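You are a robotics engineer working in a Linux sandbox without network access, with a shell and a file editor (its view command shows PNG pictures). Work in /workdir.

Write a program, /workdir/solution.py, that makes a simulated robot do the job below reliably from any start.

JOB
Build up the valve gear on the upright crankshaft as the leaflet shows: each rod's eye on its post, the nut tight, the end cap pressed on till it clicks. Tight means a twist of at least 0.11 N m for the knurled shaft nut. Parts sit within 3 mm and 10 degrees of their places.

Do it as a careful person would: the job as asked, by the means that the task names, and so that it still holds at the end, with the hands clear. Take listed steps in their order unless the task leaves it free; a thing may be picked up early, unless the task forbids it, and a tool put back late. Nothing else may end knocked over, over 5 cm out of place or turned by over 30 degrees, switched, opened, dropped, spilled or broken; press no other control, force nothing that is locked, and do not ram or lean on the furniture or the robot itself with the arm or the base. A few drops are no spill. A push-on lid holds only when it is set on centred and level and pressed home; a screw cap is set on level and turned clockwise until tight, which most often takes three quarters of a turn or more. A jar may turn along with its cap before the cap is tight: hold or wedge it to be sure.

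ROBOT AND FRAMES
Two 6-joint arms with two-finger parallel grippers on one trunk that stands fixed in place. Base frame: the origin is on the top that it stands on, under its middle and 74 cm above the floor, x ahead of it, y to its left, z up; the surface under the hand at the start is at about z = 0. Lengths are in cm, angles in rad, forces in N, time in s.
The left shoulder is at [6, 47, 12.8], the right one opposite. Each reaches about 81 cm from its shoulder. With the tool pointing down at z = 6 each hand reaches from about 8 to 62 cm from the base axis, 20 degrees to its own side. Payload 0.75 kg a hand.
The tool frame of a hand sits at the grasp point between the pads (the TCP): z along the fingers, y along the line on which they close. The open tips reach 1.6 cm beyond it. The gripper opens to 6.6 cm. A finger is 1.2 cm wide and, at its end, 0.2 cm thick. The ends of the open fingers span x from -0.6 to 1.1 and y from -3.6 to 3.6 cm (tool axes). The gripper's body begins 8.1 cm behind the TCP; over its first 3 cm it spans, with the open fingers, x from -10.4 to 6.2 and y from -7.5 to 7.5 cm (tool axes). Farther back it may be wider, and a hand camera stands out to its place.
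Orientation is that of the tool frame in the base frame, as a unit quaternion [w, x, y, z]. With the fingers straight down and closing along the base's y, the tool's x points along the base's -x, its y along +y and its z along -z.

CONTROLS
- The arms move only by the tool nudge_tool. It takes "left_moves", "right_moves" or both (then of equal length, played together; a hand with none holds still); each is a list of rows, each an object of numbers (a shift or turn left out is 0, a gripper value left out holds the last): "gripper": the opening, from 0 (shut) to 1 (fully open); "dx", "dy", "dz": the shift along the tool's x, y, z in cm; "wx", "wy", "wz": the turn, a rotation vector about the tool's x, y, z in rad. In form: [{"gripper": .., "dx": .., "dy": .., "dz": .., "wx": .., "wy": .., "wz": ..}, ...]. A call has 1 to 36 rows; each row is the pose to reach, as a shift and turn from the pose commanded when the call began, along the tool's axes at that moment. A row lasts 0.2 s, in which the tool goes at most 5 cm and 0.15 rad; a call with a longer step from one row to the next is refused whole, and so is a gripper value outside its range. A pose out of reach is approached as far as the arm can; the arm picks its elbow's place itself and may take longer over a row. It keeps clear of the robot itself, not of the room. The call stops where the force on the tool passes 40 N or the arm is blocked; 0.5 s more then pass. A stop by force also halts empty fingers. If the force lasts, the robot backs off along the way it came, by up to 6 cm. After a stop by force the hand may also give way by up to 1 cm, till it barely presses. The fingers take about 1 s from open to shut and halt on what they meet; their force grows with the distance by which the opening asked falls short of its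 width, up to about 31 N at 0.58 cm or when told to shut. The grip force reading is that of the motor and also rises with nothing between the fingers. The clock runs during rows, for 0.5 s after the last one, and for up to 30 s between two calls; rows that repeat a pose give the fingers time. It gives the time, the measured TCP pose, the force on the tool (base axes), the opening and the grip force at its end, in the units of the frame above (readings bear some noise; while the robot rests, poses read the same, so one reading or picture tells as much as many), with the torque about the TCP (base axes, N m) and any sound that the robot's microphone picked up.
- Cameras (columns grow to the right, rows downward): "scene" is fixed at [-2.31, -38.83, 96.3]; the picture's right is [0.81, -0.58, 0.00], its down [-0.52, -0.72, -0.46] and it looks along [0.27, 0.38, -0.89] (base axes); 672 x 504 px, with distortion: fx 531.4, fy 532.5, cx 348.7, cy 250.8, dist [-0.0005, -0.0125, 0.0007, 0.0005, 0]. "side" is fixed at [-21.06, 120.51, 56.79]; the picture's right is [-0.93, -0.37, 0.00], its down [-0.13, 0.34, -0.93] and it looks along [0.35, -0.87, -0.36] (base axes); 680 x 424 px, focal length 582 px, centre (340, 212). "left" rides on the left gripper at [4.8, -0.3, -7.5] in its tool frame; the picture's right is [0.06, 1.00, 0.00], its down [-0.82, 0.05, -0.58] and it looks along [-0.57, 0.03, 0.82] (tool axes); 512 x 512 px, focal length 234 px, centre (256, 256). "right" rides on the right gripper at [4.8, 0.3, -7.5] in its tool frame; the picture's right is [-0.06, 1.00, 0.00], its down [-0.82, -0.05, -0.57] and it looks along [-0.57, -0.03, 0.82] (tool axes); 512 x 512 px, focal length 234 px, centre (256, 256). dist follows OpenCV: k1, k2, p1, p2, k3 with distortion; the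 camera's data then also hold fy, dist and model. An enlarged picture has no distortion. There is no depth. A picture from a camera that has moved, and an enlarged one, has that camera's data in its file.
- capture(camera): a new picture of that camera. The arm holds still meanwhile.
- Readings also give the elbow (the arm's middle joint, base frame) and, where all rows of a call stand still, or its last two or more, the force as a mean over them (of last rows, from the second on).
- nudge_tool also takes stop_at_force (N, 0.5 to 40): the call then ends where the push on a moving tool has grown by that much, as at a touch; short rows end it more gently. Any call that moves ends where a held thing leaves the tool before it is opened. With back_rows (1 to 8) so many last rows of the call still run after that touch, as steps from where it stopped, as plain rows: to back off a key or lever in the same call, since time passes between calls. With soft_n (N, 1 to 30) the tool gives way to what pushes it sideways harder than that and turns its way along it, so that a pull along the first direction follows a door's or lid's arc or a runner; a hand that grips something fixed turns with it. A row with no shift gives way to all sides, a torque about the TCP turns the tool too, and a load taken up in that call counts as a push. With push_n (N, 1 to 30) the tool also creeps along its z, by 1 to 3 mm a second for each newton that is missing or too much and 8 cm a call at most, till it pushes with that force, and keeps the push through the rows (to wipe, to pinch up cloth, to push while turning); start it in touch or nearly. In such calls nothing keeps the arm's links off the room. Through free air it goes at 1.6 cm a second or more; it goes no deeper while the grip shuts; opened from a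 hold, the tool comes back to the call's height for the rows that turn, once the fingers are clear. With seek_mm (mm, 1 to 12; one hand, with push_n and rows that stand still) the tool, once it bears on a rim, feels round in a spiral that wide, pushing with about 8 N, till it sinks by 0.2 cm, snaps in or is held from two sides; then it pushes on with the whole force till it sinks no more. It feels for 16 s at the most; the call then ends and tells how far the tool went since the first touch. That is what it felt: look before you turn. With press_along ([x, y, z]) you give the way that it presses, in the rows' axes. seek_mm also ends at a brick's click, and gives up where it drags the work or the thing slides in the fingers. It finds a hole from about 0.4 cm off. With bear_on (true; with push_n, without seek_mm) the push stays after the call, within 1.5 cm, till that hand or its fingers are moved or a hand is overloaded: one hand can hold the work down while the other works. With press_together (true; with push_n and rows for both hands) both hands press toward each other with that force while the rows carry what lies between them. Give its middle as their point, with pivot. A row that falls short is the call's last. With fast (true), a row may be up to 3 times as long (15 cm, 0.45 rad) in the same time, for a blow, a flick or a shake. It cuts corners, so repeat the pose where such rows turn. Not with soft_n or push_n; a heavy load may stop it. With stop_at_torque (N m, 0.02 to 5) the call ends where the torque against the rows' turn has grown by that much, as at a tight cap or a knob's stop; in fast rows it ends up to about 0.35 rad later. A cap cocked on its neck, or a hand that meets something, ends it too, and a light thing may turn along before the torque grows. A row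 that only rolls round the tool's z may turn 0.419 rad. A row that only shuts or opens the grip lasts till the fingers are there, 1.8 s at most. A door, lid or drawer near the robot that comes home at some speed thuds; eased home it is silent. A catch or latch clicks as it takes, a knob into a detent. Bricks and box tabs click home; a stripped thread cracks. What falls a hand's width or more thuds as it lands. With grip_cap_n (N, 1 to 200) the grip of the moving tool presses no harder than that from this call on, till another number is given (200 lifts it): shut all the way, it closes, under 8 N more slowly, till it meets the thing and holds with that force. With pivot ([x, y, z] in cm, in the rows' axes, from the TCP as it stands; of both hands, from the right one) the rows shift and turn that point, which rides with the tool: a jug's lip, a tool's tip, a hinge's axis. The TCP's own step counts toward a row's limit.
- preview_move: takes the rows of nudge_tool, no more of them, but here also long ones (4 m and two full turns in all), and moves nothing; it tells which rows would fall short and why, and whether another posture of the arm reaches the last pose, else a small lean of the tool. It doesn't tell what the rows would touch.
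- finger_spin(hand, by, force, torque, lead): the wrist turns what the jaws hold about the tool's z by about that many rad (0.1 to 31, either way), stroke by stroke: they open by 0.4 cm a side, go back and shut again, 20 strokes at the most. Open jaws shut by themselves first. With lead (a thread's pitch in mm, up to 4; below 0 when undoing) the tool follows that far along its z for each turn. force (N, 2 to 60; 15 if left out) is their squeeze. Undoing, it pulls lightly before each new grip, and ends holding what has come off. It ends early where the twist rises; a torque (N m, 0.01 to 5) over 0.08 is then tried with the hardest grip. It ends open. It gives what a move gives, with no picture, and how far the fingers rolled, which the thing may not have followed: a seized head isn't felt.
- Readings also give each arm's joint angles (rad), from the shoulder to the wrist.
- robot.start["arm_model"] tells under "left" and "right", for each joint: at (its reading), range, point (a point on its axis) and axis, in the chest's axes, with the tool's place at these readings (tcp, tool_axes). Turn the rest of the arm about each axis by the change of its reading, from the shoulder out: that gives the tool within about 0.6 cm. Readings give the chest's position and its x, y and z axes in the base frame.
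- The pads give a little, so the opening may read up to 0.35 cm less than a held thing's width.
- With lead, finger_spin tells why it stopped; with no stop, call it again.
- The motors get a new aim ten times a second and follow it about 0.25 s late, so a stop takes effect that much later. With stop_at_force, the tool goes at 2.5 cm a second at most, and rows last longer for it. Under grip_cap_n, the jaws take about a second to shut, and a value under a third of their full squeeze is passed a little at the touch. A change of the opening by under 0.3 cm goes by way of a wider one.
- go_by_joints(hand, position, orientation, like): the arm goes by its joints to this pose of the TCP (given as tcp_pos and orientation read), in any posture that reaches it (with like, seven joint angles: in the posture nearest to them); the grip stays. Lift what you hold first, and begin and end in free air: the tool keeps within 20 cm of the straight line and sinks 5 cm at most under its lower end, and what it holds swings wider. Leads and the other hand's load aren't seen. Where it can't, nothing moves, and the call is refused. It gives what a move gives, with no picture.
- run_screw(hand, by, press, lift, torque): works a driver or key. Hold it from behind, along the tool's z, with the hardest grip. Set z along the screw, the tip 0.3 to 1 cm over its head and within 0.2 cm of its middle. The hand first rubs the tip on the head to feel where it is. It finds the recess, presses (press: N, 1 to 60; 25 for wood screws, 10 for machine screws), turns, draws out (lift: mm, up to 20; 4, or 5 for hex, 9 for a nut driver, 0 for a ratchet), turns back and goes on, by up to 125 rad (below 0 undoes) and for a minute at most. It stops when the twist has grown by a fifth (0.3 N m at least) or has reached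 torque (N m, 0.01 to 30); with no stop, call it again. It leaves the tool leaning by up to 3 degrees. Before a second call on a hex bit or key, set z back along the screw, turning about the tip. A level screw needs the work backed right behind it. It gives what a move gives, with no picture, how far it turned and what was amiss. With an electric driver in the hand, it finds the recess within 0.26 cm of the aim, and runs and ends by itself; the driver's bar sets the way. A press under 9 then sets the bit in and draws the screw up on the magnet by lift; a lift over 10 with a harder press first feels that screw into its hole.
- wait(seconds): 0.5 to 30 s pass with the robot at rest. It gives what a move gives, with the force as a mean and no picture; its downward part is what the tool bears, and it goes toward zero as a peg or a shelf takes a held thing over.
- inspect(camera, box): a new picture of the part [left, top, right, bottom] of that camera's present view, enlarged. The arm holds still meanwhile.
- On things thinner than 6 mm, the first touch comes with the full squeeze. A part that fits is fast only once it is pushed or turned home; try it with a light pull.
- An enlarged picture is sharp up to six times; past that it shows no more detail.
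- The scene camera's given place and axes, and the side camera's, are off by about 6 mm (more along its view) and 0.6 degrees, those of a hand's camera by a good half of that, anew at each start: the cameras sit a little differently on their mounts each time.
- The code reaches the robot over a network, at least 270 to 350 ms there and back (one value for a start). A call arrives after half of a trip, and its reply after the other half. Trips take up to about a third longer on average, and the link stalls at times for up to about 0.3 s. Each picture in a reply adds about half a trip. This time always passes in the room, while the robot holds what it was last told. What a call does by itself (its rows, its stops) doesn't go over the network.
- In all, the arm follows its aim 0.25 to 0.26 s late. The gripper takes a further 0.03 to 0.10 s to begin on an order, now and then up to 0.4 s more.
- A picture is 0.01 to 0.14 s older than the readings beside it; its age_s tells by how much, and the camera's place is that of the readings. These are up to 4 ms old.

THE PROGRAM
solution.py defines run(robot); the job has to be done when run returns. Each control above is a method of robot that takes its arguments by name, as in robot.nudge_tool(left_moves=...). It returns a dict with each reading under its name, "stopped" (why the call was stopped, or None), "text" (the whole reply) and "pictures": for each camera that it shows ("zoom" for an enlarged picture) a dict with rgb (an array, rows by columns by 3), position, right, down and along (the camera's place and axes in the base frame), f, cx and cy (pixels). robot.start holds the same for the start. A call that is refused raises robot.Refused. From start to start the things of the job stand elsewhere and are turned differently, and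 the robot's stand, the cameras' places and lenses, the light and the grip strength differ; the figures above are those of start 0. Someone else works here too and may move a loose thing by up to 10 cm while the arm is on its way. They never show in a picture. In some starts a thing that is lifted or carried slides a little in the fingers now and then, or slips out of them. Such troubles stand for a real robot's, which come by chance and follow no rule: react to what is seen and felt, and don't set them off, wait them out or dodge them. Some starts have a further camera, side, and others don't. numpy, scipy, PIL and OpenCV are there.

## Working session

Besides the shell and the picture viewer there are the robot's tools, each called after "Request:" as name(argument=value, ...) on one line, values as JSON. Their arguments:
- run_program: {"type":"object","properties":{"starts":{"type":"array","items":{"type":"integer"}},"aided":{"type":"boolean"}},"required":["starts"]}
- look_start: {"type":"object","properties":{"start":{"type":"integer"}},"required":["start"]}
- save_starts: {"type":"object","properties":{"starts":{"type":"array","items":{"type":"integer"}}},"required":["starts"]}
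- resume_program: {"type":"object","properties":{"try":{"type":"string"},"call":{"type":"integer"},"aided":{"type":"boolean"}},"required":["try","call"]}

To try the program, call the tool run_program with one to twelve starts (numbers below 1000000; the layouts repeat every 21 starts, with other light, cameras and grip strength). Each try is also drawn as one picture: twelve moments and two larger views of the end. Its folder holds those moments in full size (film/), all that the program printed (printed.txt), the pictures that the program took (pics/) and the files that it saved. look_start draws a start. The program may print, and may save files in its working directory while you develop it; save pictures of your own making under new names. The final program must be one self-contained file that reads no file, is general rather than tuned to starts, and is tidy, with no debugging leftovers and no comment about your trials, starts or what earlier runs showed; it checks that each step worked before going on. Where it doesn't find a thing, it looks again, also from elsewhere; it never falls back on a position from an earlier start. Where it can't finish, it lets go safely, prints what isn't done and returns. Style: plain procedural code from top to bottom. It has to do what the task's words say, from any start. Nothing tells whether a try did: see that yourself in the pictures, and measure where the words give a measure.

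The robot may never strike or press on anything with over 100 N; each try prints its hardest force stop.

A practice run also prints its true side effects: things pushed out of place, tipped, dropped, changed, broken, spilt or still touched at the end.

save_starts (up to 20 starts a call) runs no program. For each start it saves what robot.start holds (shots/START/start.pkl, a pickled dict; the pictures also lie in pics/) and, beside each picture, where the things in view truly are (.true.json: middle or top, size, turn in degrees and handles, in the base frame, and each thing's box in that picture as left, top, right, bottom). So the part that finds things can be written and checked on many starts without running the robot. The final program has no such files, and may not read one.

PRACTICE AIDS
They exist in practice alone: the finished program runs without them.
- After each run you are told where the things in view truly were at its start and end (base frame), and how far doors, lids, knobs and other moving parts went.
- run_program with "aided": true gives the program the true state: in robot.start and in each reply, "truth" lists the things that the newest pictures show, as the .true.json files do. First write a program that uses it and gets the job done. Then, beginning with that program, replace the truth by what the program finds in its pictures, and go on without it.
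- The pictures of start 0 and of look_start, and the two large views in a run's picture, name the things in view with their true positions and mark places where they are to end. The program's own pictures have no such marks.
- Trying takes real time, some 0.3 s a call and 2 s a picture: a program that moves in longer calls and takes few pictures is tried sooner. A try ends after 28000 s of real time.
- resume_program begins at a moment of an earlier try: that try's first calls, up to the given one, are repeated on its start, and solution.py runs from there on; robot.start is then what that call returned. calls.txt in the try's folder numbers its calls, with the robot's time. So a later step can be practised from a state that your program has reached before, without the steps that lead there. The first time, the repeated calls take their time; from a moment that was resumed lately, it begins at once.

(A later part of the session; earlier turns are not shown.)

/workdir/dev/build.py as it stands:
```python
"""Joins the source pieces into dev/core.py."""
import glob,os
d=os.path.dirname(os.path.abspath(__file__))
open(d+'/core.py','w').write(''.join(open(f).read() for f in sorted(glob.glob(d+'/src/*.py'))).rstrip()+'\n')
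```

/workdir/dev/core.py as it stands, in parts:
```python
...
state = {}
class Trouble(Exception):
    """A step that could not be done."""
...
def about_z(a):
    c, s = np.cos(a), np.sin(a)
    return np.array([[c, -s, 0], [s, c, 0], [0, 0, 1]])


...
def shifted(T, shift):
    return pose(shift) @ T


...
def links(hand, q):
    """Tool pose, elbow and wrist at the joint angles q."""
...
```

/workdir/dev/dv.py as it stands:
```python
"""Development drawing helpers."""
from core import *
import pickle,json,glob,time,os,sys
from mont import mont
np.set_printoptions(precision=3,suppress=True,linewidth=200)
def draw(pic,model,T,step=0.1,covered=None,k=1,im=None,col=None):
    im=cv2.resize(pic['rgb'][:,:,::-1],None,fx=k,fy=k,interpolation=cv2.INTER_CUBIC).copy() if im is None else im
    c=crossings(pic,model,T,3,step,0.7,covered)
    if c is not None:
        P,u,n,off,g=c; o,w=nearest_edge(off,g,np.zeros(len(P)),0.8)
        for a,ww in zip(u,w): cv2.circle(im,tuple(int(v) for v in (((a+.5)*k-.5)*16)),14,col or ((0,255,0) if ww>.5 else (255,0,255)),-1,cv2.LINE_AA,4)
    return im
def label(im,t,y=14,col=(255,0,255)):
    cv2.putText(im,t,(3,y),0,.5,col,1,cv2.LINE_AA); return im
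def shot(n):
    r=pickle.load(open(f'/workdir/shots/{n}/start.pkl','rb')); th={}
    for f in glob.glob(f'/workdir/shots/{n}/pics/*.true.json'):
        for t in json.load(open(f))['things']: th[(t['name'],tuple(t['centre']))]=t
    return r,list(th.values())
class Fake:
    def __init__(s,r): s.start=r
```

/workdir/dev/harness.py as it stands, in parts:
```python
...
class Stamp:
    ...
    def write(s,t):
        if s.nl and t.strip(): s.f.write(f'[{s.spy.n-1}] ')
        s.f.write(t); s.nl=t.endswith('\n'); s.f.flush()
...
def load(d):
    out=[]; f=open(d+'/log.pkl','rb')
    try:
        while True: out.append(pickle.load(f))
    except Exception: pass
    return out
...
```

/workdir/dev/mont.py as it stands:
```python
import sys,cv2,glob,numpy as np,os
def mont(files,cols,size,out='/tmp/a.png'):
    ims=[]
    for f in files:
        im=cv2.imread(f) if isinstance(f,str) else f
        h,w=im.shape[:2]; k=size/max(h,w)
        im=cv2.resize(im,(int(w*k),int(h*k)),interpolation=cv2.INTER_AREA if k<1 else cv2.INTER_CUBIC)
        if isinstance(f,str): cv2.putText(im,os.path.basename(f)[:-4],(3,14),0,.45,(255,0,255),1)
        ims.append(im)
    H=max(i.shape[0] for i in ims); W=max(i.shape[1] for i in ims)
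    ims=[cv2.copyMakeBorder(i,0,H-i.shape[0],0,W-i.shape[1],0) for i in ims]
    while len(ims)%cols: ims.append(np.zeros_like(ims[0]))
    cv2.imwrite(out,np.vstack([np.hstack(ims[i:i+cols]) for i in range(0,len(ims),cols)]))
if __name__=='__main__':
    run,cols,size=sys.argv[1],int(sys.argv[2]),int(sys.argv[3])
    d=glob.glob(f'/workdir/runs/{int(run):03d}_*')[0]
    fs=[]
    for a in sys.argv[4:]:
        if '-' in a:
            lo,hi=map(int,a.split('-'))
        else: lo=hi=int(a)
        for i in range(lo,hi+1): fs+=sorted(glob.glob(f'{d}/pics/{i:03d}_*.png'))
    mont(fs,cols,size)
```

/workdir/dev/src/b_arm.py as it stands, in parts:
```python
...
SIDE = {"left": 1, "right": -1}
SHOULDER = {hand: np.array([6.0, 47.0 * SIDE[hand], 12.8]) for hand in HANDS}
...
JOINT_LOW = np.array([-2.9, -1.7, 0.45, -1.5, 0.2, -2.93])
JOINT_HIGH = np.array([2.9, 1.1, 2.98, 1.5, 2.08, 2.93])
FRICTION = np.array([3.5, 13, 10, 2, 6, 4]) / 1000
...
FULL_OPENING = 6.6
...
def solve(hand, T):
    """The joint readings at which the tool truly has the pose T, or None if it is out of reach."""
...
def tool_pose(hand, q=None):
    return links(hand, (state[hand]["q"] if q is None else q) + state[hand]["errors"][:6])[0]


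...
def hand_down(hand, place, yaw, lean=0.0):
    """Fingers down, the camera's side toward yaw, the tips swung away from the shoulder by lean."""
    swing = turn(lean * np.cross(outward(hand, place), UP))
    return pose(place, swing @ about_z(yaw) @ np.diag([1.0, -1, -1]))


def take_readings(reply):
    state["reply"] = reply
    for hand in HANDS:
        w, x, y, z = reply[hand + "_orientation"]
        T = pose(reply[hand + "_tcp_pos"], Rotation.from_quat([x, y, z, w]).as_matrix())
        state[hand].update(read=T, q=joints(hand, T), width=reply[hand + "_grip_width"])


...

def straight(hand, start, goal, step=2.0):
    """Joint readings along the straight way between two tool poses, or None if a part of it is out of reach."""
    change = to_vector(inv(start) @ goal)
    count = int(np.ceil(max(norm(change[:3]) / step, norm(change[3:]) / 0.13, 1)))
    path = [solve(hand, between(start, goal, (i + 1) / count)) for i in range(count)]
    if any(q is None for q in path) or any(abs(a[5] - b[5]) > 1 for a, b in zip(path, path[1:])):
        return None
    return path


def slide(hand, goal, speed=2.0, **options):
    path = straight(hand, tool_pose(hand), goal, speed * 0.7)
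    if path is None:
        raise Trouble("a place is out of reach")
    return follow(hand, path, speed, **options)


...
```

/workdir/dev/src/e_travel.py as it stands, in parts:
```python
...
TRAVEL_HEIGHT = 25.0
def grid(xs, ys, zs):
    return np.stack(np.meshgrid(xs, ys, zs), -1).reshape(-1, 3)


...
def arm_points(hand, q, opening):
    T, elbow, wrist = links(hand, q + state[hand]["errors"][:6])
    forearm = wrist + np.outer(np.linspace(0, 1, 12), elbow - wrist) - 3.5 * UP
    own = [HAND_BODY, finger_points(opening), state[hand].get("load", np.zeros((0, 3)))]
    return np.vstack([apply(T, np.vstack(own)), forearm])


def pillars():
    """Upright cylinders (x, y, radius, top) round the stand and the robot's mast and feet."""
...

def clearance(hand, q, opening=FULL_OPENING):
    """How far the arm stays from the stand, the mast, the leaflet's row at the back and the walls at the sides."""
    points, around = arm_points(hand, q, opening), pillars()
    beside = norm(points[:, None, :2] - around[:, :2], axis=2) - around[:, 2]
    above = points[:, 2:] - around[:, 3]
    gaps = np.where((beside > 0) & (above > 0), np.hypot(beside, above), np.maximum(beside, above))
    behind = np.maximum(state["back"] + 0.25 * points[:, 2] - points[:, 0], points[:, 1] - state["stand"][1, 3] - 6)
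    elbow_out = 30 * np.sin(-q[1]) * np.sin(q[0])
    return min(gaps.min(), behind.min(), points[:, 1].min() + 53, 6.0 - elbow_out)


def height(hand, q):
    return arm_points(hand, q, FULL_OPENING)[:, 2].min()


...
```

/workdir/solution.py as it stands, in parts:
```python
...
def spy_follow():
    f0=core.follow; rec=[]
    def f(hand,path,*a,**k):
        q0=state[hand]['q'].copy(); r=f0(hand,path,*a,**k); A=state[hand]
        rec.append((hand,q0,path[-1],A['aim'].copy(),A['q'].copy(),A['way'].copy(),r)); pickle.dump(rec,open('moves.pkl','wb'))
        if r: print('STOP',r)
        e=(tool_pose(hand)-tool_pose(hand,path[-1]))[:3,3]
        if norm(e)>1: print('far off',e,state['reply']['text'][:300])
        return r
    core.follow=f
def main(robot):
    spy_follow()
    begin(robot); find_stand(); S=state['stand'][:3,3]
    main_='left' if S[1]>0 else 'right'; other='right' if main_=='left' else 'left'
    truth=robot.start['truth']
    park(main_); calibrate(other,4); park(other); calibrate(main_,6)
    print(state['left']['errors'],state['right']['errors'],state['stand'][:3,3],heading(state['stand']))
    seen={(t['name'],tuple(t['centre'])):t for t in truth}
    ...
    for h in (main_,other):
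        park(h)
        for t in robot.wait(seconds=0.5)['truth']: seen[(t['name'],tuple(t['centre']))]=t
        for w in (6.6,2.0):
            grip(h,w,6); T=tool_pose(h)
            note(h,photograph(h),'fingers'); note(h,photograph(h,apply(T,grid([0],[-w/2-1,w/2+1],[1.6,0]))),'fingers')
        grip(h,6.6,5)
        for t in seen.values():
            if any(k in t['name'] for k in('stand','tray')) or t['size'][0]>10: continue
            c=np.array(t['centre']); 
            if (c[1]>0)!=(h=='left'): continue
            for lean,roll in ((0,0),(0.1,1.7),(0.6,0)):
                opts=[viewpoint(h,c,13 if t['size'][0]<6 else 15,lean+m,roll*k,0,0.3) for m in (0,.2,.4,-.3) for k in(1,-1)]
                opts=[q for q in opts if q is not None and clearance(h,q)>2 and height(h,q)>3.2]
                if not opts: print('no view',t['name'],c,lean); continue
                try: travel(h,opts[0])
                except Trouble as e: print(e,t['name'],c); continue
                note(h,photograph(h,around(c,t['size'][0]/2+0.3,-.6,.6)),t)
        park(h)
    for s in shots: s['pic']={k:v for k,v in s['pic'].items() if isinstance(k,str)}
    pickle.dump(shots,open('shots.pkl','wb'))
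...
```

```bash
cd /workdir; for s in 0 5 10; do grep -v '^\[.*File\|Traceback\|\^\^' runs/008_start$s/out.txt | cut -c1-330 | head -24; done; cat > /tmp/t3.py <<'E'
import sys; sys.path.insert(0,'/workdir/dev')
from dv import *
for s in (0,5,10):
    R=pickle.load(open(f'/workdir/runs/008_start{s}/moves.pkl','rb'))
    E=np.array([(links(h,q)[0]-links(h,g)[0])[:3,3] for h,q0,g,a,q,w,r in R]); print(s,len(R),'rms cm',np.sqrt((E**2).mean(0)),abs(E).max(0))
    for j in range(6):
        e=np.array([(q[j]-a[j],w[j],np.sin(q[1]+.2)*30.6+np.sin(q[1]+q[2])*30,np.sin(q[1]+q[2])) for h,q0,g,a,q,w,r in R if abs(g[j]-q0[j])>.03])
        print('  j',j,' + %.1f (%.1f)  - %.1f (%.1f)'%tuple(1000*v for d in(1,-1) for v in(e[e[:,1]==d,0].mean(),e[e[:,1]==d,0].std())),[np.polyfit(e[e[:,1]==d,2],1000*e[e[:,1]==d,0],1) for d in(1,-1)] if j in(1,2) else '')
E
python3 /tmp/t3.py
```

```text
[3] sight right 0.83 [-0.21   0.124 -0.201  0.008 -0.017 -0.009]
[6] sight right 0.82 [-0.392  0.723  0.308  0.02   0.013  0.011]
[9] sight right 0.82 [ 0.141 -0.104 -0.031 -0.002  0.    -0.001]
[12] sight right 0.83 [ 0.059  0.027  0.022  0.002 -0.003 -0.002]
[14] far off [ 0.014  0.465 -2.032] time: 53.4
left_tcp_pos: [29.9, 36.4, 25.66]
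left_orientation: [0.015, 0.0, 1.0, -0.01]
left_ft_force: [1.2, 0.0, 0.3]
left_torque: [0.0, 0.01, 0.0]
left_grip_width: 6.6
left_grasp_force: 0.0
left_joint angles: [0.412, -0.342, 0.0, 1.826, 0.007, 1.621, 0.412]
left_elbow: [1.9, 48.81, 43.11]
right_tc
[15] STOP stopped in row 2 (right hand): the arm was blocked (upper arm on something outside); the commanded pose is now the measured one
[15] far off [ 3.376 23.321 -2.159] time: 54.6
left_tcp_pos: [30.11, 36.27, 25.6]
left_orientation: [0.013, 0.003, 1.0, -0.011]
left_ft_force: [5.7, -2.0, 3.9]
left_torque: [0.09, 0.11, -0.04]
left_grip_width: 6.6
left_grasp_force: 0.0
left_joint angles: [0.412, -0.332, 0.0, 1.82, 0.009, 1.621, 0.407]
left_elbow: [2.19, 48.71, 43.12]
[3] sight right 0.82 [ 1.984  0.438  0.321 -0.033 -0.061  0.074]
[5] sight right 0.82 [ 1.032 -0.435  0.115 -0.004 -0.018 -0.013]
[7] sight right 0.82 [ 0.002  0.074  0.189  0.     0.004 -0.001]
[9] sight right 0.82 [-0.006 -0.008  0.058 -0.002  0.003 -0.001]
[10] STOP stopped in row 20 (right hand): the arm was blocked; the commanded pose is now the measured one
[10] far off [1.146 3.491 0.424] time: 25.9
left_tcp_pos: [29.93, 36.04, 25.57]
left_orientation: [0.015, 0.0, 1.0, -0.006]
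left_ft_force: [1.6, -1.2, 1.3]
left_torque: [0.04, 0.21, 0.0]
left_grip_width: 6.6
left_grasp_force: 0.1
left_joint angles: [0.431, -0.335, 0.0, 1.824, 0.0, 1.62, 0.429]
left_elbow: [2.19, 48.81, 43.09]
right
[12] sight left 0.8 [ 1.864 -1.321  0.122  0.006 -0.053 -0.008]
[14] sight left 0.81 [ 0.089 -0.772  0.055 -0.015  0.001 -0.01 ]
[18] sight left 0.83 [ 0.061 -0.109  0.099 -0.002 -0.006 -0.003]
[20] sight left 0.82 [ 0.116 -0.042  0.043  0.003 -0.011  0.004]
[23] sight left 0.81 [ 0.073  0.018 -0.011  0.002 -0.004  0.002]
[26] sight left 0.82 [-0.031  0.098 -0.053  0.005 -0.    -0.002]
[26] [-0.028 -0.008  0.007  0.045  0.034 -0.01   0.009 -0.008  0.098 -0.    -0.009  0.   ] [-0.008 -0.008  0.015  0.052 -0.019  0.055 -0.335 -0.054  0.356  0.004 -0.003  0.002] [28.717  9.684  0.   ] 0.017577528184631718
[42] no view bright eccentric sheave [56.3 20.1  0.6] 0
[42] no view bright eccentric sheave [56.3 20.1  0.6] 0.1
[3] sight left 0.83 [-0.789  0.051  0.159 -0.022 -0.007  0.011]
[6] sight left 0.83 [-0.634 -0.707  0.409 -0.036  0.019 -0.024]
[9] sight left 0.83 [ 0.077  0.117 -0.048  0.     0.002 -0.002]
[12] sight left 0.84 [-0.089  0.021 -0.013 -0.001  0.001 -0.001]
[16] sight right 0.82 [ 2.599  0.002 -0.94  -0.023 -0.056 -0.004]
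[18] sight right 0.79 [ 0.036  0.12   0.186  0.008 -0.012 -0.006]
[22] sight right 0.83 [ 0.062  0.329  0.134  0.002 -0.008  0.   ]
[24] sight right 0.83 [ 0.08   0.23   0.006 -0.001 -0.004 -0.001]
[26] sight right 0.83 [ 0.009 -0.126 -0.043 -0.009  0.001 -0.002]
[29] sight right 0.83 [-0.101  0.111  0.051  0.    -0.002  0.001]
[29] [-0.005 -0.007  0.013  0.002  0.035 -0.044 -0.068 -0.151 -0.293  0.004  0.006  0.001] [-0.02  -0.009  0.008  0.062  0.017 -0.015  0.     0.217 -0.921  0.003 -0.004 -0.   ] [ 28.527 -10.344   0.   ] 0.0012686707466901363
[44] no view brass pump sheave [19.  -5.6  0.6] 0
[47] no view brass pump sheave [19.  -5.6  0.6] 0.6
[54] no clear way for the right arm solid flywheel [  7.5 -23.6   0.7]
[56] no view solid flywheel [  7.5 -23.6   0.7] 0.6
[56] no view black drive coupling [ 44.9 -12.3   0.5] 0
[56] no clear way for the right arm black drive coupling [ 44.9 -12.3   0.5]
[56] no view black drive coupling [ 44.9 -12.3   0.5] 0.6
[56] no clear way for the right arm knurled shaft nut [ 41.6 -36.2   1. ]
[56] no clear way for the right arm knurled shaft nut [ 41.6 -36.2   1. ]
[56] no clear way for the right arm knurled shaft nut [ 41.6 -36.2   1. ]
[60] no view domed end cap [ 20.5 -21.1   0.8] 0.6
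  File "/workdir/dev/harness.py", line 26, in wrap
    try: fn(spy)
0 29 rms cm [0.67  4.335 0.656] [ 3.376 23.321  2.159]
  j 0  + -0.0 (3.5)  - -0.9 (7.2) 
  j 1  + -5.8 (7.7)  - 12.9 (18.9) [array([  0.449, -25.438]), array([ 0.667, -8.144])]
  j 2  + -2.4 (3.1)  - 7.6 (13.8) [array([-0.02 , -1.716]), array([-0.615, 35.017])]
  j 3  + -9.3 (8.5)  - -1.4 (7.7) 
  j 4  + -1.0 (9.1)  - 6.9 (4.3) 
  j 5  + 0.1 (4.2)  - 8.5 (10.5) 
5 30 rms cm [0.301 0.662 0.323] [1.232 3.5   0.717]
  j 0  + 0.2 (1.9)  - 4.1 (2.3) 
  j 1  + 6.0 (8.3)  - 17.6 (5.1) [array([  0.399, -11.22 ]), array([-0.008, 17.86 ])]
  j 2  + -8.5 (8.6)  - -1.3 (10.1) [array([-0.456,  6.867]), array([-0.332, 12.46 ])]
  j 3  + -14.3 (14.4)  - -3.9 (3.2) 
  j 4  + -1.1 (5.0)  - 3.4 (7.9) 
  j 5  + 1.7 (4.4)  - 13.1 (16.9) 
10 23 rms cm [0.226 0.134 0.312] [0.48  0.284 0.91 ]
  j 0  + 0.0 (2.6)  - -0.1 (3.5) 
  j 1  + -2.4 (8.0)  - 11.2 (6.3) [array([  0.347, -15.502]), array([  0.665, -10.391])]
  j 2  + -5.1 (5.4)  - -0.7 (17.1) [array([ 0.092, -8.219]), array([-0.559, 23.302])]
  j 3  + -2.7 (2.4)  - -2.5 (8.9) 
  j 4  + 4.4 (10.9)  - 5.2 (5.2) 
  j 5  + -5.1 (6.5)  - 3.7 (6.8) 
```

```bash
cd /workdir; cat > /tmp/t4.py <<'E'
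import sys; sys.path.insert(0,'/workdir/dev')
from dv import *
import harness
for s,N in ((0,17),(5,12)):
    L=harness.load(f'/workdir/runs/008_start{s}')
    for n,name,k,r in L[:N]:
        if name=='nudge_tool':
            h='left' if 'left_moves' in k else 'right'
            extra=[l for l in r['text'].split('\n') if not l.startswith(('time','left','right','chest'))]
            print(n,h,len(k[h+'_moves']),r['time'],r[h+'_tcp_pos'],r[h+'_joint angles'],r[h+'_elbow'],extra)
    R=pickle.load(open(f'/workdir/runs/008_start{s}/moves.pkl','rb'))
    for h,q0,g,a,q,w,r in R[:9]: print(h,'goal',g,'e',((q-a)*1000).round(0),w)
E
python3 /tmp/t4.py
```

```text
1 left 7 3.0 [30.03, 36.29, 25.64] [0.41, -0.33, 0.0, 1.819, 0.01, 1.628, 0.41] [2.32, 48.61, 43.1] []
2 right 7 5.3 [30.07, 0.4, 26.69] [0.993, 0.412, 0.0, 0.927, 0.291, 1.478, 1.077] [15.49, -32.41, 37.88] []
4 right 36 14.2 [24.69, 2.23, 20.26] [1.297, 0.244, 0.0, 1.436, -0.291, 0.963, -1.532] [9.51, -34.4, 40.49] []
5 right 9 16.9 [22.58, 2.58, 19.6] [1.367, 0.206, 0.0, 1.55, -0.426, 0.85, -2.105] [8.4, -35.3, 40.99] []
7 right 36 25.7 [22.22, 2.63, 19.65] [1.375, 0.199, 0.0, 1.56, -0.435, 0.838, 0.536] [8.31, -35.41, 40.99] []
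8 right 31 32.7 [22.0, 2.77, 19.77] [1.381, 0.197, 0.0, 1.564, -0.442, 0.829, 2.738] [8.2, -35.5, 41.11] []
10 right 36 41.5 [33.19, 1.76, 26.16] [0.958, 0.553, 0.0, 0.712, 0.293, 1.553, -2.445] [17.99, -30.02, 35.21] []
11 right 2 42.8 [33.35, 1.71, 26.32] [0.953, 0.564, 0.0, 0.688, 0.302, 1.571, -2.517] [18.19, -29.8, 35.02] []
13 right 36 51.5 [32.01, -32.8, 26.11] [0.478, -0.25, 0.0, 1.731, 0.033, 1.592, 0.136] [4.49, -47.79, 43.3] []
14 right 5 53.4 [30.55, -35.5, 22.99] [0.433, -0.269, 0.0, 1.85, 0.007, 1.593, 0.433] [4.0, -47.88, 43.31] ['the right upper arm leant on something, up to 34 N', 'hardest press of base, trunk or arm so far: 33 N']
15 left 9 54.6 [30.11, 36.27, 25.6] [0.412, -0.332, 0.0, 1.82, 0.009, 1.621, 0.407] [2.19, 48.71, 43.12] ['the right upper arm leant on something, up to 47 N', 'hardest press of base, trunk or arm so far: 47 N', 'stops so far: 1', 'stopped in row 2 (right hand): the arm was blocked (upper arm on something outside); the commanded pose is now the measured one']
left goal [ 0.43  -0.314  1.825  0.     1.63   0.43 ] e [-15.   9.  -6.  12.   3. -14.] [-1. -1.  1. -1. -1. -1.]
right goal [0.989 0.42  0.935 0.298 1.479 1.075] e [ 1. -7. 11. -9.  7. -1.] [ 1.  1. -1.  1. -1.  1.]
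right goal [ 1.368  0.204  1.549 -0.424  0.846 -2.108] e [-1. 19. -7. -4.  9.  9.] [ 1. -1.  1. -1. -1. -1.]
right goal [ 1.38   0.201  1.561 -0.438  0.833  2.738] e [ 0. 12. -2. -9.  3.  3.] [ 1. -1.  1. -1. -1.  1.]
right goal [ 0.957  0.542  0.724  0.297  1.55  -2.513] e [  3.   8. -21.  -7.  14.  10.] [-1.  1. -1.  1.  1. -1.]
right goal [ 0.43  -0.313  1.822 -0.009  1.608  0.442] e [ 6. 77. -1. 13. -1. -8.] [-1. -1.  1. -1.  1.  1.]
left goal [ 1.023  0.079  1.31   0.001  1.652 -0.008] e [0. 0. 0. 0. 0. 0.] [0. 0. 0. 0. 0. 0.]
left goal [ 1.252  0.555  0.799 -0.265  1.947  2.55 ] e [ 1.  3.  4. -7.  0.  0.] [ 1.  1. -1. -1.  1.  1.]
left goal [ 0.863  0.572  0.764  0.198  1.965 -2.531] e [  2.  -2.   1. -12.   3.   3.] [-1.  1. -1.  1.  1. -1.]
1 left 5 2.7 [30.02, 35.99, 25.59] [0.429, -0.328, 0.0, 1.817, 0.0, 1.625, 0.429] [2.3, 48.7, 43.11] []
2 right 6 4.8 [23.76, 0.73, 27.07] [1.22, 0.295, 0.0, 1.077, -0.014, 1.407, 1.227] [10.99, -33.5, 39.81] []
4 right 28 12.0 [28.73, -2.8, 19.55] [0.984, 0.133, 0.0, 1.635, 0.377, 0.855, -2.752] [11.51, -38.8, 41.79] []
6 right 8 15.0 [21.78, 3.39, 27.09] [1.4, 0.428, 0.0, 0.894, -0.356, 1.531, -2.323] [9.1, -29.39, 37.59] []
8 right 20 20.6 [19.9, -3.48, 23.18] [1.426, -0.016, 0.0, 1.723, -0.487, 0.932, 0.276] [6.8, -41.6, 42.89] []
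10 right 20 25.9 [31.3, -33.57, 25.5] [0.508, -0.229, 0.0, 1.73, -0.03, 1.655, 0.349] [5.1, -47.5, 43.4] ['the right upper arm leant on something, up to 35 N', 'hardest press of base, trunk or arm so far: 35 N', 'stops so far: 1', 'stopped in row 20 (right hand): the arm was blocked; the commanded pose is now the measured one']
11 left 15 29.9 [26.79, 13.3, 27.42] [1.021, 0.082, 0.0, 1.318, -0.005, 1.66, -0.005] [10.38, 39.82, 42.2] ['the right upper arm leant on something, up to 26 N', 'hardest press of base, trunk or arm so far: 35 N', 'stops so far: 1']
left goal [ 0.43  -0.314  1.825  0.     1.63   0.43 ] e [ 3. 13. -7.  3.  1.  3.] [-1. -1.  1. -1. -1. -1.]
right goal [ 1.217  0.308  1.078 -0.009  1.407  1.226] e [ 1. 13.  1. -5.  4. -1.] [ 1. -1.  1. -1. -1.  1.]
right goal [ 0.989  0.13   1.636  0.37   0.861 -2.746] e [ 2. 14.  3. -1. -3. -0.] [-1. -1.  1.  1. -1. -1.]
right goal [ 1.392  0.431  0.897 -0.352  1.522 -2.33 ] e [  2. -16.  20.   1.  -7.  -1.] [ 1.  1. -1. -1.  1.  1.]
right goal [ 1.427 -0.019  1.727 -0.48   0.933  0.273] e [ 1. 11. -2. -6.  5.  5.] [ 1. -1.  1. -1. -1.  1.]
right goal [ 0.43  -0.317  1.826 -0.05   1.646  0.37 ] e [0. 0. 0. 0. 0. 0.] [0. 0. 0. 0. 0. 0.]
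left goal [ 1.015  0.065  1.329  0.001  1.648 -0.008] e [ 1.  3.  3. -6.  0.  6.] [ 1.  1. -1.  1.  1. -1.]
left goal [ 1.253  0.555  0.819 -0.276  1.935  2.57 ] e [ -0.  17. -21.  -7.   8.  -5.] [ 1.  1. -1. -1.  1.  1.]
left goal [ 0.874  0.556  0.816  0.188  1.926 -2.507] e [  5.  10. -12.  -8.   3.   2.] [-1.  1. -1.  1.  1. -1.]
```

View /workdir/runs/008_start0/film.png

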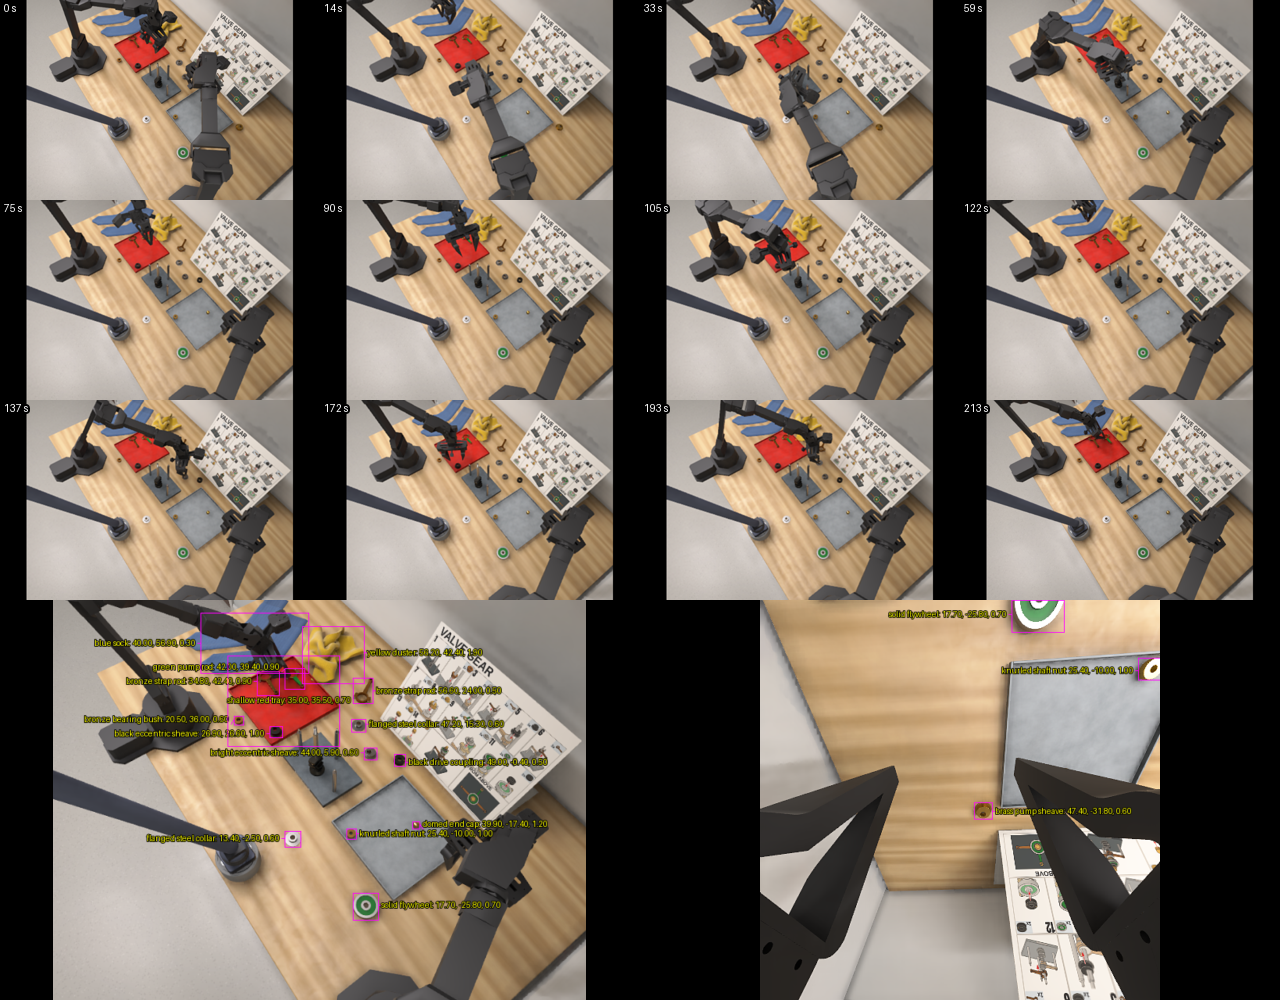

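```bash
cd /workdir/dev && python3 - <<'E'
s=open('src/e_travel.py').read()
a=s.index('def clearance')
s=s[:a]+'''def clearance(hand, q, opening=FULL_OPENING, floor=None):
    """How far the arm stays from the stand, the mast, the row at the back, the walls and a given height."""
    points, around = arm_points(hand, q, opening), pillars()
    beside = np.hypot(points[:, :1] - around[:, 0], points[:, 1:2] - around[:, 1]) - around[:, 2]
    above = points[:, 2:] - around[:, 3]
    gaps = np.where((beside > 0) & (above > 0), np.hypot(beside, above), np.maximum(beside, above))
    behind = np.maximum(state["back"] + 0.25 * points[:, 2] - points[:, 0], points[:, 1] - state["stand"][1, 3] - 6)
    waist, shoulder = q[:2] + state[hand]["errors"][:2]
    elbow_out = 30 * np.sin(-shoulder) * np.sin(waist) + 5.5 * abs(np.cos(waist)) + 2 * abs(np.sin(waist))
    gap = min(gaps.min(), behind.min(), points[:, 1].min() + 53, 2 * (8.6 - elbow_out))
    return gap if floor is None else min(gap, points[:, 2].min() - floor)


def effort(a, b):
    return (abs(b - a) * [1.4, 1.4, 1.1, 1, 1, 0.6]).max() + 0.1 * abs(b - a).sum()


def waypoints(hand, q):
    """Postures in the vertical plane of q, with its wrist roll, the nearest first."""
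    way, found = about_z(-SIDE[hand] * q[0])[:, 0], []
    for radius, z, lean in grid([24, 31, 38, 45, 52], [10, 17, 25, 30], [-0.4, 0, 0.35, 0.7]):
        place = np.r_[(SHOULDER[hand] + radius * way)[:2], z]
        via = solve(hand, hand_down(hand, place, np.arctan2(-way[1], -way[0]), lean))
        if via is not None:
            found.append(np.r_[via[:5], q[5]])
    return sorted(found, key=lambda via: effort(q, via))


def route(hand, start, goal):
    """Postures to go through, joint by joint, so that the arm keeps clear of things; None if there are none."""
    opening = state[hand]["width"]
    room = lambda q: clearance(hand, q, opening, floor=2.5)
    tight = [(q, room(q)) for q in (start, goal)]

    def clear(a, b):
        count = int(effort(a, b) / 0.07) + 2
        for i in sorted(range(1, count + 1), key=lambda i: i * 0.618 % 1):
            q = a + (b - a) * i / count
            if room(q) < min(2.5, *(gap - 0.2 + 6 * effort(end, q) for end, gap in tight)):
                return False
        return True

    if clear(start, goal):
        return [goal]
    firsts, lasts = ([via for via in waypoints(hand, q) if room(via) > 2.5] for q in (start, goal))
    for via in sorted(firsts + lasts, key=lambda via: effort(start, via) + effort(via, goal))[:25]:
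        if clear(start, via) and clear(via, goal):
            return [via, goal]
    firsts, lasts = [via for via in firsts if clear(start, via)], [via for via in lasts if clear(via, goal)]
    pairs = sorted(((a, b) for a in firsts for b in lasts), key=lambda p: effort(start, p[0]) + effort(*p) + effort(p[1], goal))
    return next(([a, b, goal] for a, b in pairs[:400] if clear(a, b)), None)


def travel(hand, goal):
    path = route(hand, state[hand]["q"], goal)
    if path is None:
        raise Trouble("no clear way for the %s arm" % hand)
    for q in path:
        swing(hand, q)


def park(hand):
    travel(hand, solve(hand, hand_down(hand, (40, 37 * SIDE[hand], TRAVEL_HEIGHT), np.pi)))

'''
open('src/e_travel.py','w').write(s)
s=open('src/b_arm.py').read()
s=s.replace('''def straight(''','''def swing(hand, q):
    """Goes joint by joint to the readings q."""
    arm = state[hand]
    way = np.sign(q - arm["q"])
    aim = np.clip(q - arm["sag"] + way * FRICTION, JOINT_LOW - 0.03, JOINT_HIGH + 0.03)
    T = links(hand, aim)[0]
    reply = state["robot"].go_by_joints(hand=hand, position=T[:3, 3].tolist(), like=np.insert(aim, 2, 0).tolist(),
                                        orientation=np.roll(Rotation.from_matrix(T[:3, :3]).as_quat(), 1).tolist())
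    take_readings(reply)
    arm["aim"], arm["way"] = aim, way
    if reply["stopped"]:
        arm["aim"] = arm["q"].copy()
        raise Trouble("the %s arm met something: %s" % (hand, reply["stopped"]))


def straight(''')
open('src/b_arm.py','w').write(s)
s=open('/workdir/solution.py').read()
s=s.replace("t['size'][0]>10","t.get('size',[99])[0]>10").replace("and height(h,q)>3.2]","and clearance(h,q,floor=1.2)>2]")
s=s.replace("    core.follow=f\n","""    core.follow=f
    s0=core.swing
    def sw(hand,q):
        q0=state[hand]['q'].copy(); t0=state['reply']['time']; s0(hand,q); A=state[hand]
        rec.append((hand,q0,q,A['aim'].copy(),A['q'].copy(),A['way'].copy(),state['reply']['time']-t0)); pickle.dump(rec,open('moves.pkl','wb'))
        if 'leant' in state['reply']['text']: print('LEANT')
    core.swing=sw
""")
s=s.replace("            for lean,roll in ((0,0),(0.1,1.7),(0.6,0)):","            for lean,roll in ((0,0),(0.1,1.7),(0.5,2.7)):")
s=s.replace("            c=np.array(t['centre']); \n","""            c=np.array(t['centre'])
            if h==other: slide(h,shifted(tool_pose(h),[0,0,1.5])); slide(h,shifted(tool_pose(h),[0,0,-1.5]))
""")
open('/workdir/solution.py','w').write(s)
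E
python3 build.py
```

```text
(no output)
```

Request:
run_program(starts=[0,2,10], aided=true)

```text
start 0: the program ran to its end; ended at 246 s after 157 calls; force stops 0; side effects: none; picture: runs/009_start0/film.png
truly, at the start (base frame, cm): bronze bearing bush middle [20.5, 36.0, 0.6], turned -38.0 degrees; bright eccentric sheave middle [44.0, 5.9, 0.6], turned 143.0 degrees; bronze strap rod middle [56.6, 24.0, 0.5], turned 31.0 degrees; black eccentric sheave middle [26.9, 26.6, 1.0], turned -104.0 degrees; bronze strap rod middle [34.8, 42.4, 0.9], turned -96.0 degrees; flanged steel collar middle [47.2, 15.3, 0.6], turned 73.0 degrees; brass pump sheave middle [47.4, -31.8, 0.6], turned 73.0 degrees; green pump rod middle [42.0, 39.4, 0.9], turned -90.0 degrees; flanged steel collar middle [13.4, -2.5, 0.6], turned 62.0 degrees; solid flywheel middle [17.7, -25.8, 0.7], turned -89.0 degrees; black drive coupling middle [49.0, -0.4, 0.5], turned 126.0 degrees; knurled shaft nut middle [25.4, -10.0, 1.0], turned -91.0 degrees; domed end cap middle [39.9, -17.4, 1.2], turned -143.0 degrees; crankshaft stand middle [30.5, 9.5, 9.8], turned -90.0 degrees; shallow grey tray middle [35.0, -16.5, 0.7], turned -90.0 degrees; shallow red tray middle [35.0, 35.5, 0.7], turned -90.0 degrees
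truly, at the end (base frame, cm): bronze bearing bush middle [20.5, 36.0, 0.6], turned -38.0 degrees; bright eccentric sheave middle [44.0, 5.9, 0.6], turned 143.0 degrees; bronze strap rod middle [56.6, 24.0, 0.5], turned 31.0 degrees; black eccentric sheave middle [26.9, 26.6, 1.0], turned -104.0 degrees; bronze strap rod middle [34.8, 42.4, 0.9], turned -96.0 degrees; flanged steel collar middle [47.2, 15.3, 0.6], turned 73.0 degrees; brass pump sheave middle [47.4, -31.8, 0.6], turned 73.0 degrees; green pump rod middle [42.0, 39.4, 0.9], turned -90.0 degrees; flanged steel collar middle [13.4, -2.5, 0.6], turned 62.0 degrees; solid flywheel middle [17.7, -25.8, 0.7], turned -89.0 degrees; black drive coupling middle [49.0, -0.4, 0.5], turned 126.0 degrees; knurled shaft nut middle [25.4, -10.0, 1.0], turned -91.0 degrees; domed end cap middle [39.9, -17.4, 1.2], turned -143.0 degrees; shallow red tray middle [35.0, 35.5, 0.7], turned -90.0 degrees; yellow duster middle [56.2, 42.4, 1.9], its own corners [[65.4, 48.7, 1.5], [64.7, 38.0, 0.3], [45.4, 36.5, 0.6], [60.3, 52.4, 1.5]], 30% lying open; blue sock middle [40.0, 56.9, 0.3], its own corners (two of the hem, then the upper outer ends) [[21.9, 61.3, 0.6], [39.4, 48.5, 0.2], [59.4, 58.4, 0.3], [55.7, 65.0, 0.6]], the middle of its top edge [37.2, 58.1, 0.2], 100% lying open
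wall 420 cpu 7

start 2: the program ran to its end; ended at 259 s after 167 calls; force stops 0; side effects: none; picture: runs/009_start2/film.png
truly, at the start (base frame, cm): bronze bearing bush middle [19.1, 12.9, 0.6], turned 67.0 degrees; bright eccentric sheave middle [42.9, 0.3, 0.6], turned -156.0 degrees; bronze strap rod middle [43.2, 14.7, 0.5], turned -83.0 degrees; black eccentric sheave middle [26.8, 27.0, 1.0], turned 142.0 degrees; bronze strap rod middle [29.7, 37.8, 0.9], turned 23.0 degrees; flanged steel collar middle [28.9, -16.8, 1.0], turned -149.0 degrees; brass pump sheave middle [34.9, -23.8, 1.0], turned 117.0 degrees; green pump rod middle [42.1, 37.6, 0.9], turned -90.0 degrees; flanged steel collar middle [43.9, -24.7, 1.0], turned -69.0 degrees; solid flywheel middle [18.7, 3.8, 0.7], turned -98.0 degrees; black drive coupling middle [36.7, -35.1, 0.5], turned -62.0 degrees; knurled shaft nut middle [11.6, -8.5, 0.6], turned -97.0 degrees; domed end cap middle [17.2, -4.5, 0.8], turned -74.0 degrees; crankshaft stand middle [30.5, 9.5, 9.8], turned -90.0 degrees; shallow grey tray middle [35.0, -16.5, 0.7], turned -90.0 degrees; shallow red tray middle [35.0, 33.8, 0.7], turned -90.0 degrees
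truly, at the end (base frame, cm): bronze bearing bush middle [19.1, 12.9, 0.6], turned 67.0 degrees; bronze strap rod middle [43.2, 14.7, 0.5], turned -83.0 degrees; black eccentric sheave middle [26.8, 27.0, 1.0], turned 142.0 degrees; bronze strap rod middle [29.7, 37.8, 0.9], turned 23.0 degrees; flanged steel collar middle [28.9, -16.8, 1.0], turned -149.0 degrees; brass pump sheave middle [34.9, -23.8, 1.0], turned 117.0 degrees; green pump rod middle [42.1, 37.6, 0.9], turned -90.0 degrees; flanged steel collar middle [43.9, -24.7, 1.0], turned -69.0 degrees; solid flywheel middle [18.7, 3.8, 0.7], turned -98.0 degrees; black drive coupling middle [36.7, -35.1, 0.5], turned -62.0 degrees; knurled shaft nut middle [11.6, -8.5, 0.6], turned -97.0 degrees; domed end cap middle [17.2, -4.5, 0.8], turned -74.0 degrees; shallow red tray middle [35.0, 33.8, 0.7], turned -90.0 degrees; yellow duster middle [56.1, 42.4, 1.9], its own corners [[65.4, 48.7, 1.5], [64.6, 38.0, 0.3], [45.4, 36.5, 0.6], [60.3, 52.5, 1.5]], 31% lying open; blue sock middle [40.0, 57.0, 0.3], its own corners (two of the hem, then the upper outer ends) [[21.9, 61.3, 0.6], [39.3, 48.5, 0.2], [59.4, 58.4, 0.3], [55.6, 65.0, 0.6]], the middle of its top edge [37.2, 58.1, 0.2], 100% lying open; shallow grey tray middle [35.0, -16.5, 0.7], turned -90.0 degrees
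wall 439 cpu 9

start 10: the program ran to its end; ended at 259 s after 169 calls; force stops 0; side effects: none; picture: runs/009_start10/film.png
truly, at the start (base frame, cm): bronze bearing bush middle [39.7, 23.6, 1.0], turned -35.0 degrees; bright eccentric sheave middle [42.4, 13.6, 1.1], turned 6.0 degrees; bronze strap rod middle [34.3, 14.8, 0.9], turned 57.0 degrees; black eccentric sheave middle [37.3, 5.7, 1.0], turned -40.0 degrees; bronze strap rod middle [13.0, 5.8, 0.5], turned -68.0 degrees; flanged steel collar middle [39.6, -30.3, 1.0], turned -92.0 degrees; brass pump sheave middle [19.0, -5.6, 0.6], turned -66.0 degrees; green pump rod middle [14.4, 22.0, 0.5], turned 157.0 degrees; flanged steel collar middle [34.2, -30.7, 1.0], turned 91.0 degrees; solid flywheel middle [7.5, -23.6, 0.7], turned -36.0 degrees; black drive coupling middle [44.9, -12.3, 0.5], turned 96.0 degrees; knurled shaft nut middle [41.6, -36.2, 1.0], turned -153.0 degrees; domed end cap middle [20.5, -21.1, 0.8], turned 82.0 degrees; shallow red tray middle [35.0, 15.5, 0.7], turned -90.0 degrees; crankshaft stand middle [30.5, -10.5, 9.8], turned -90.0 degrees; yellow duster middle [56.2, 22.4, 1.9], its own corners [[65.4, 28.7, 1.5], [64.7, 18.0, 0.3], [45.4, 16.5, 0.5], [60.3, 32.4, 1.5]], 30% lying open
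truly, at the end (base frame, cm): bronze bearing bush middle [39.7, 23.6, 1.0], turned -35.0 degrees; bright eccentric sheave middle [42.4, 13.6, 1.1], turned 6.0 degrees; bronze strap rod middle [34.3, 14.8, 0.9], turned 57.0 degrees; black eccentric sheave middle [37.3, 5.7, 1.0], turned -40.0 degrees; bronze strap rod middle [13.0, 5.8, 0.5], turned -68.0 degrees; flanged steel collar middle [39.6, -30.3, 1.0], turned -92.0 degrees; brass pump sheave middle [19.0, -5.6, 0.6], turned -66.0 degrees; green pump rod middle [14.4, 22.0, 0.5], turned 157.0 degrees; flanged steel collar middle [34.2, -30.7, 1.0], turned 91.0 degrees; solid flywheel middle [7.5, -23.6, 0.7], turned -36.0 degrees; black drive coupling middle [44.9, -12.3, 0.5], turned 96.0 degrees; knurled shaft nut middle [41.6, -36.2, 1.0], turned -153.0 degrees; domed end cap middle [20.5, -21.1, 0.8], turned 82.0 degrees; shallow grey tray middle [35.3, -37.6, 0.7], turned -88.0 degrees; blue sock middle [40.0, 36.9, 0.3], its own corners (two of the hem, then the upper outer ends) [[21.9, 41.3, 0.6], [39.4, 28.5, 0.2], [59.4, 38.4, 0.3], [55.7, 45.0, 0.6]], the middle of its top edge [37.2, 38.1, 0.2], 100% lying open; valve gear leaflet middle [60.2, -27.8, 13.3], turned -85.0 degrees
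wall 444 cpu 8
```

```bash
cd /workdir; for s in 0 2 10; do grep -v 'sight' runs/009_start$s/out.txt | cut -c1-250 | head -24; done; cat > /tmp/t3.py <<'E'
import sys; sys.path.insert(0,'/workdir/dev')
from dv import *
for s in (0,2,10):
  R=pickle.load(open(f'/workdir/runs/009_start{s}/moves.pkl','rb'))
  for kind in (0,1):
    S=[x for x in R if isinstance(x[-1],float)==(kind==0)]
    E=np.array([(links(h,q)[0]-links(h,g)[0])[:3,3] for h,q0,g,a,q,w,r in S]); print(s,['swing','follow'][kind],len(S),'rms cm',np.sqrt((E**2).mean(0)),abs(E).max(0), np.mean([x[-1] for x in S]) if kind==0 else '')
    txt=''
    for j in range(6):
        e=np.array([(q[j]-a[j],w[j]) for h,q0,g,a,q,w,r in S if abs(g[j]-q0[j])>.015]).reshape(-1,2)
        if len(e): txt+=' |%d +%.1f(%.1f) -%.1f(%.1f)'%(j,*(1000*v for d in(1,-1) for v in(e[e[:,1]==d,0].mean(),e[e[:,1]==d,0].std())))
    print(txt)
print([(round(abs(g-q0).max(),1),round(r,1)) for h,q0,g,a,q,w,r in R if isinstance(r,float)][:30])
E
python3 /tmp/t3.py 2>/dev/null
```

```text
[26] [-0.018 -0.003  0.016  0.035  0.017 -0.001 -0.076  0.297 -0.142 -0.001  0.002  0.   ] [-0.005  0.001  0.001  0.01   0.021 -0.011  0.017  0.266 -0.32  -0.006  0.004 -0.   ] [28.692  9.538  0.   ] 0.0011650762781210751
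[37] no view bronze bearing bush [20.5 36.   0.6] 0.1
[37] no view bronze bearing bush [20.5 36.   0.6] 0.5
[40] no view bright eccentric sheave [44.   5.9  0.6] 0.1
[40] no view bright eccentric sheave [44.   5.9  0.6] 0.5
[57] no view black eccentric sheave [26.9 26.6  1. ] 0.5
[67] no view flanged steel collar [47.2 15.3  0.6] 0.1
[104] no view brass pump sheave [ 47.4 -31.8   0.6] 0.1
[129] no view solid flywheel [ 17.7 -25.8   0.7] 0.5
[131] no view black drive coupling [49.  -0.4  0.5] 0
[131] no view black drive coupling [49.  -0.4  0.5] 0.1
[24] [-0.019 -0.003  0.005  0.024  0.024  0.032  0.067  0.108 -0.043  0.007  0.001 -0.001] [ 0.004 -0.     0.005  0.003 -0.015 -0.03  -0.003  0.106 -0.01  -0.002  0.    -0.001] [28.883  9.647  0.   ] 0.007384735304701693
[33] no clear way for the left arm bronze bearing bush [19.1 12.9  0.6]
[48] no view bright eccentric sheave [42.9  0.3  0.6] 0.5
[48] no view bronze strap rod [43.2 14.7  0.5] 0
[51] no view bronze strap rod [43.2 14.7  0.5] 0.5
[59] no view black eccentric sheave [26.8 27.   1. ] 0.5
[64] no view bronze strap rod [29.7 37.8  0.9] 0.5
[71] no view solid flywheel [18.7  3.8  0.7] 0
[75] no view solid flywheel [18.7  3.8  0.7] 0.5
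[25] [-0.005 -0.011  0.018  0.001  0.034 -0.043 -0.06  -0.148 -0.251  0.005  0.005  0.001] [-0.019 -0.006  0.001  0.062  0.02  -0.016 -0.006  0.238 -0.889  0.002 -0.002 -0.   ] [ 28.555 -10.258   0.   ] 0.002396547839146466
[42] no view brass pump sheave [19.  -5.6  0.6] 0
[46] no view brass pump sheave [19.  -5.6  0.6] 0.5
[63] no view solid flywheel [  7.5 -23.6   0.7] 0.5
[63] no view black drive coupling [ 44.9 -12.3   0.5] 0
[80] no view domed end cap [ 20.5 -21.1   0.8] 0
[83] no view domed end cap [ 20.5 -21.1   0.8] 0.5
[158] no view green pump rod [14.4 22.   0.5] 0.5
0 swing 76 rms cm [0.092 0.103 0.175] [0.257 0.261 0.361] 2.3868421052631583
 |0 +-1.6(1.6) -1.7(1.2) |1 +3.6(2.5) -25.4(4.8) |2 +0.3(2.3) -15.9(2.8) |3 +-5.8(2.2) -6.4(2.9) |4 +-3.9(3.6) -5.5(3.7) |5 +-4.9(3.4) -4.0(3.1)
0 follow 26 rms cm [0.084 0.057 0.23 ] [0.213 0.184 0.59 ] 
 |1 +2.7(1.3) -26.2(2.7) |2 +-1.8(3.4) -12.7(4.1) |4 +-0.5(3.2) -5.8(2.8)
2 swing 84 rms cm [0.096 0.098 0.193] [0.313 0.359 0.537] 2.316666666666667
 |0 +-1.4(1.8) -1.6(1.7) |1 +3.3(2.2) -24.4(4.3) |2 +0.5(2.5) -15.3(3.6) |3 +-4.5(2.8) -2.7(1.6) |4 +-4.6(3.0) -4.9(3.2) |5 +-3.1(4.6) -4.2(2.9)
2 follow 26 rms cm [0.135 0.086 0.274] [0.234 0.166 0.505] 
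 |1 +1.8(1.9) -23.4(3.0) |2 +1.4(2.8) -14.7(3.0) |4 +-2.6(3.9) -4.3(2.7)
10 swing 85 rms cm [0.097 0.104 0.237] [0.28  0.35  0.815] 2.290588235294118
 |0 +-1.6(1.4) -2.2(1.8) |1 +3.7(2.4) -26.3(4.8) |2 +-0.5(2.8) -15.7(3.8) |3 +-4.2(2.8) -1.7(4.0) |4 +-4.0(2.9) -5.3(3.4) |5 +-3.3(4.5) -4.1(4.6)
10 follow 26 rms cm [0.117 0.176 0.379] [0.243 0.297 0.643] 
 |1 +1.3(3.1) -24.1(5.0) |2 +3.4(2.6) -13.8(2.2) |4 +-2.9(3.7) -1.5(2.4)
[(np.float64(0.6), 2.3), (np.float64(0.3), 1.5), (np.float64(3.2), 4.1), (np.float64(4.9), 5.1), (np.float64(5.1), 5.3), (np.float64(0.3), 1.4), (np.float64(2.7), 3.5), (np.float64(0.5), 1.6), (np.float64(2.8), 3.9), (np.float64(0.4), 2.3), (np.float64(5.1), 4.7), (np.float64(0.2), 2.0), (np.float64(4.0), 3.9), (np.float64(3.7), 4.3), (np.float64(4.4), 4.8), (np.float64(1.9), 3.1), (np.float64(0.6), 1.7), (np.float64(0.2), 1.7), (np.float64(1.7), 2.2), (np.float64(1.0), 2.3), (np.float64(0.3), 1.3), (np.float64(0.3), 2.0), (np.float64(1.0), 1.9), (np.float64(0.4), 1.5), (np.float64(0.2), 2.1), (np.float64(1.7), 2.2), (np.float64(0.5), 1.7), (np.float64(1.6), 2.7), (np.float64(0.2), 1.3), (np.float64(1.0), 2.2)]
```

```bash
cd /workdir; sed -i 's/^FRICTION = .*/FRICTION = np.array([1.7, 11, 7.7, 4, 4.7, 4]) \/ 1000/; s/^SAG = .*/SAG = np.array([0, 14.4, 7.9, 0, 0, 0]) \/ 1000/' dev/src/b_arm.py; python3 dev/build.py; cat > /tmp/t5.py <<'E'
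import sys; sys.path.insert(0,'/workdir/dev')
from dv import *
S=[s for n in (0,2,10) for s in pickle.load(open(f'/workdir/runs/009_start{n}/shots.pkl','rb'))]
import collections
print(collections.Counter(s['what'] if isinstance(s['what'],str) else s['what']['name'] for s in S))
ims=[]
for key,n in (('bush',3),('bright',3),('black ecc',3),('collar',3),('strap',4),('green',2),('flywheel',2)):
    ims+=[s['pic']['rgb'][::-1,::-1,::-1].copy() for s in S if not isinstance(s['what'],str) and key in s['what']['name']][::2][:n]
mont(ims,5,400)
E
python3 /tmp/t5.py
```

```text
Counter({'fingers': 24, 'flanged steel collar': 17, 'bronze strap rod': 15, 'knurled shaft nut': 9, 'green pump rod': 8, 'black eccentric sheave': 7, 'domed end cap': 7, 'bronze bearing bush': 6, 'bright eccentric sheave': 6, 'brass pump sheave': 6, 'black drive coupling': 6, 'solid flywheel': 5})
```

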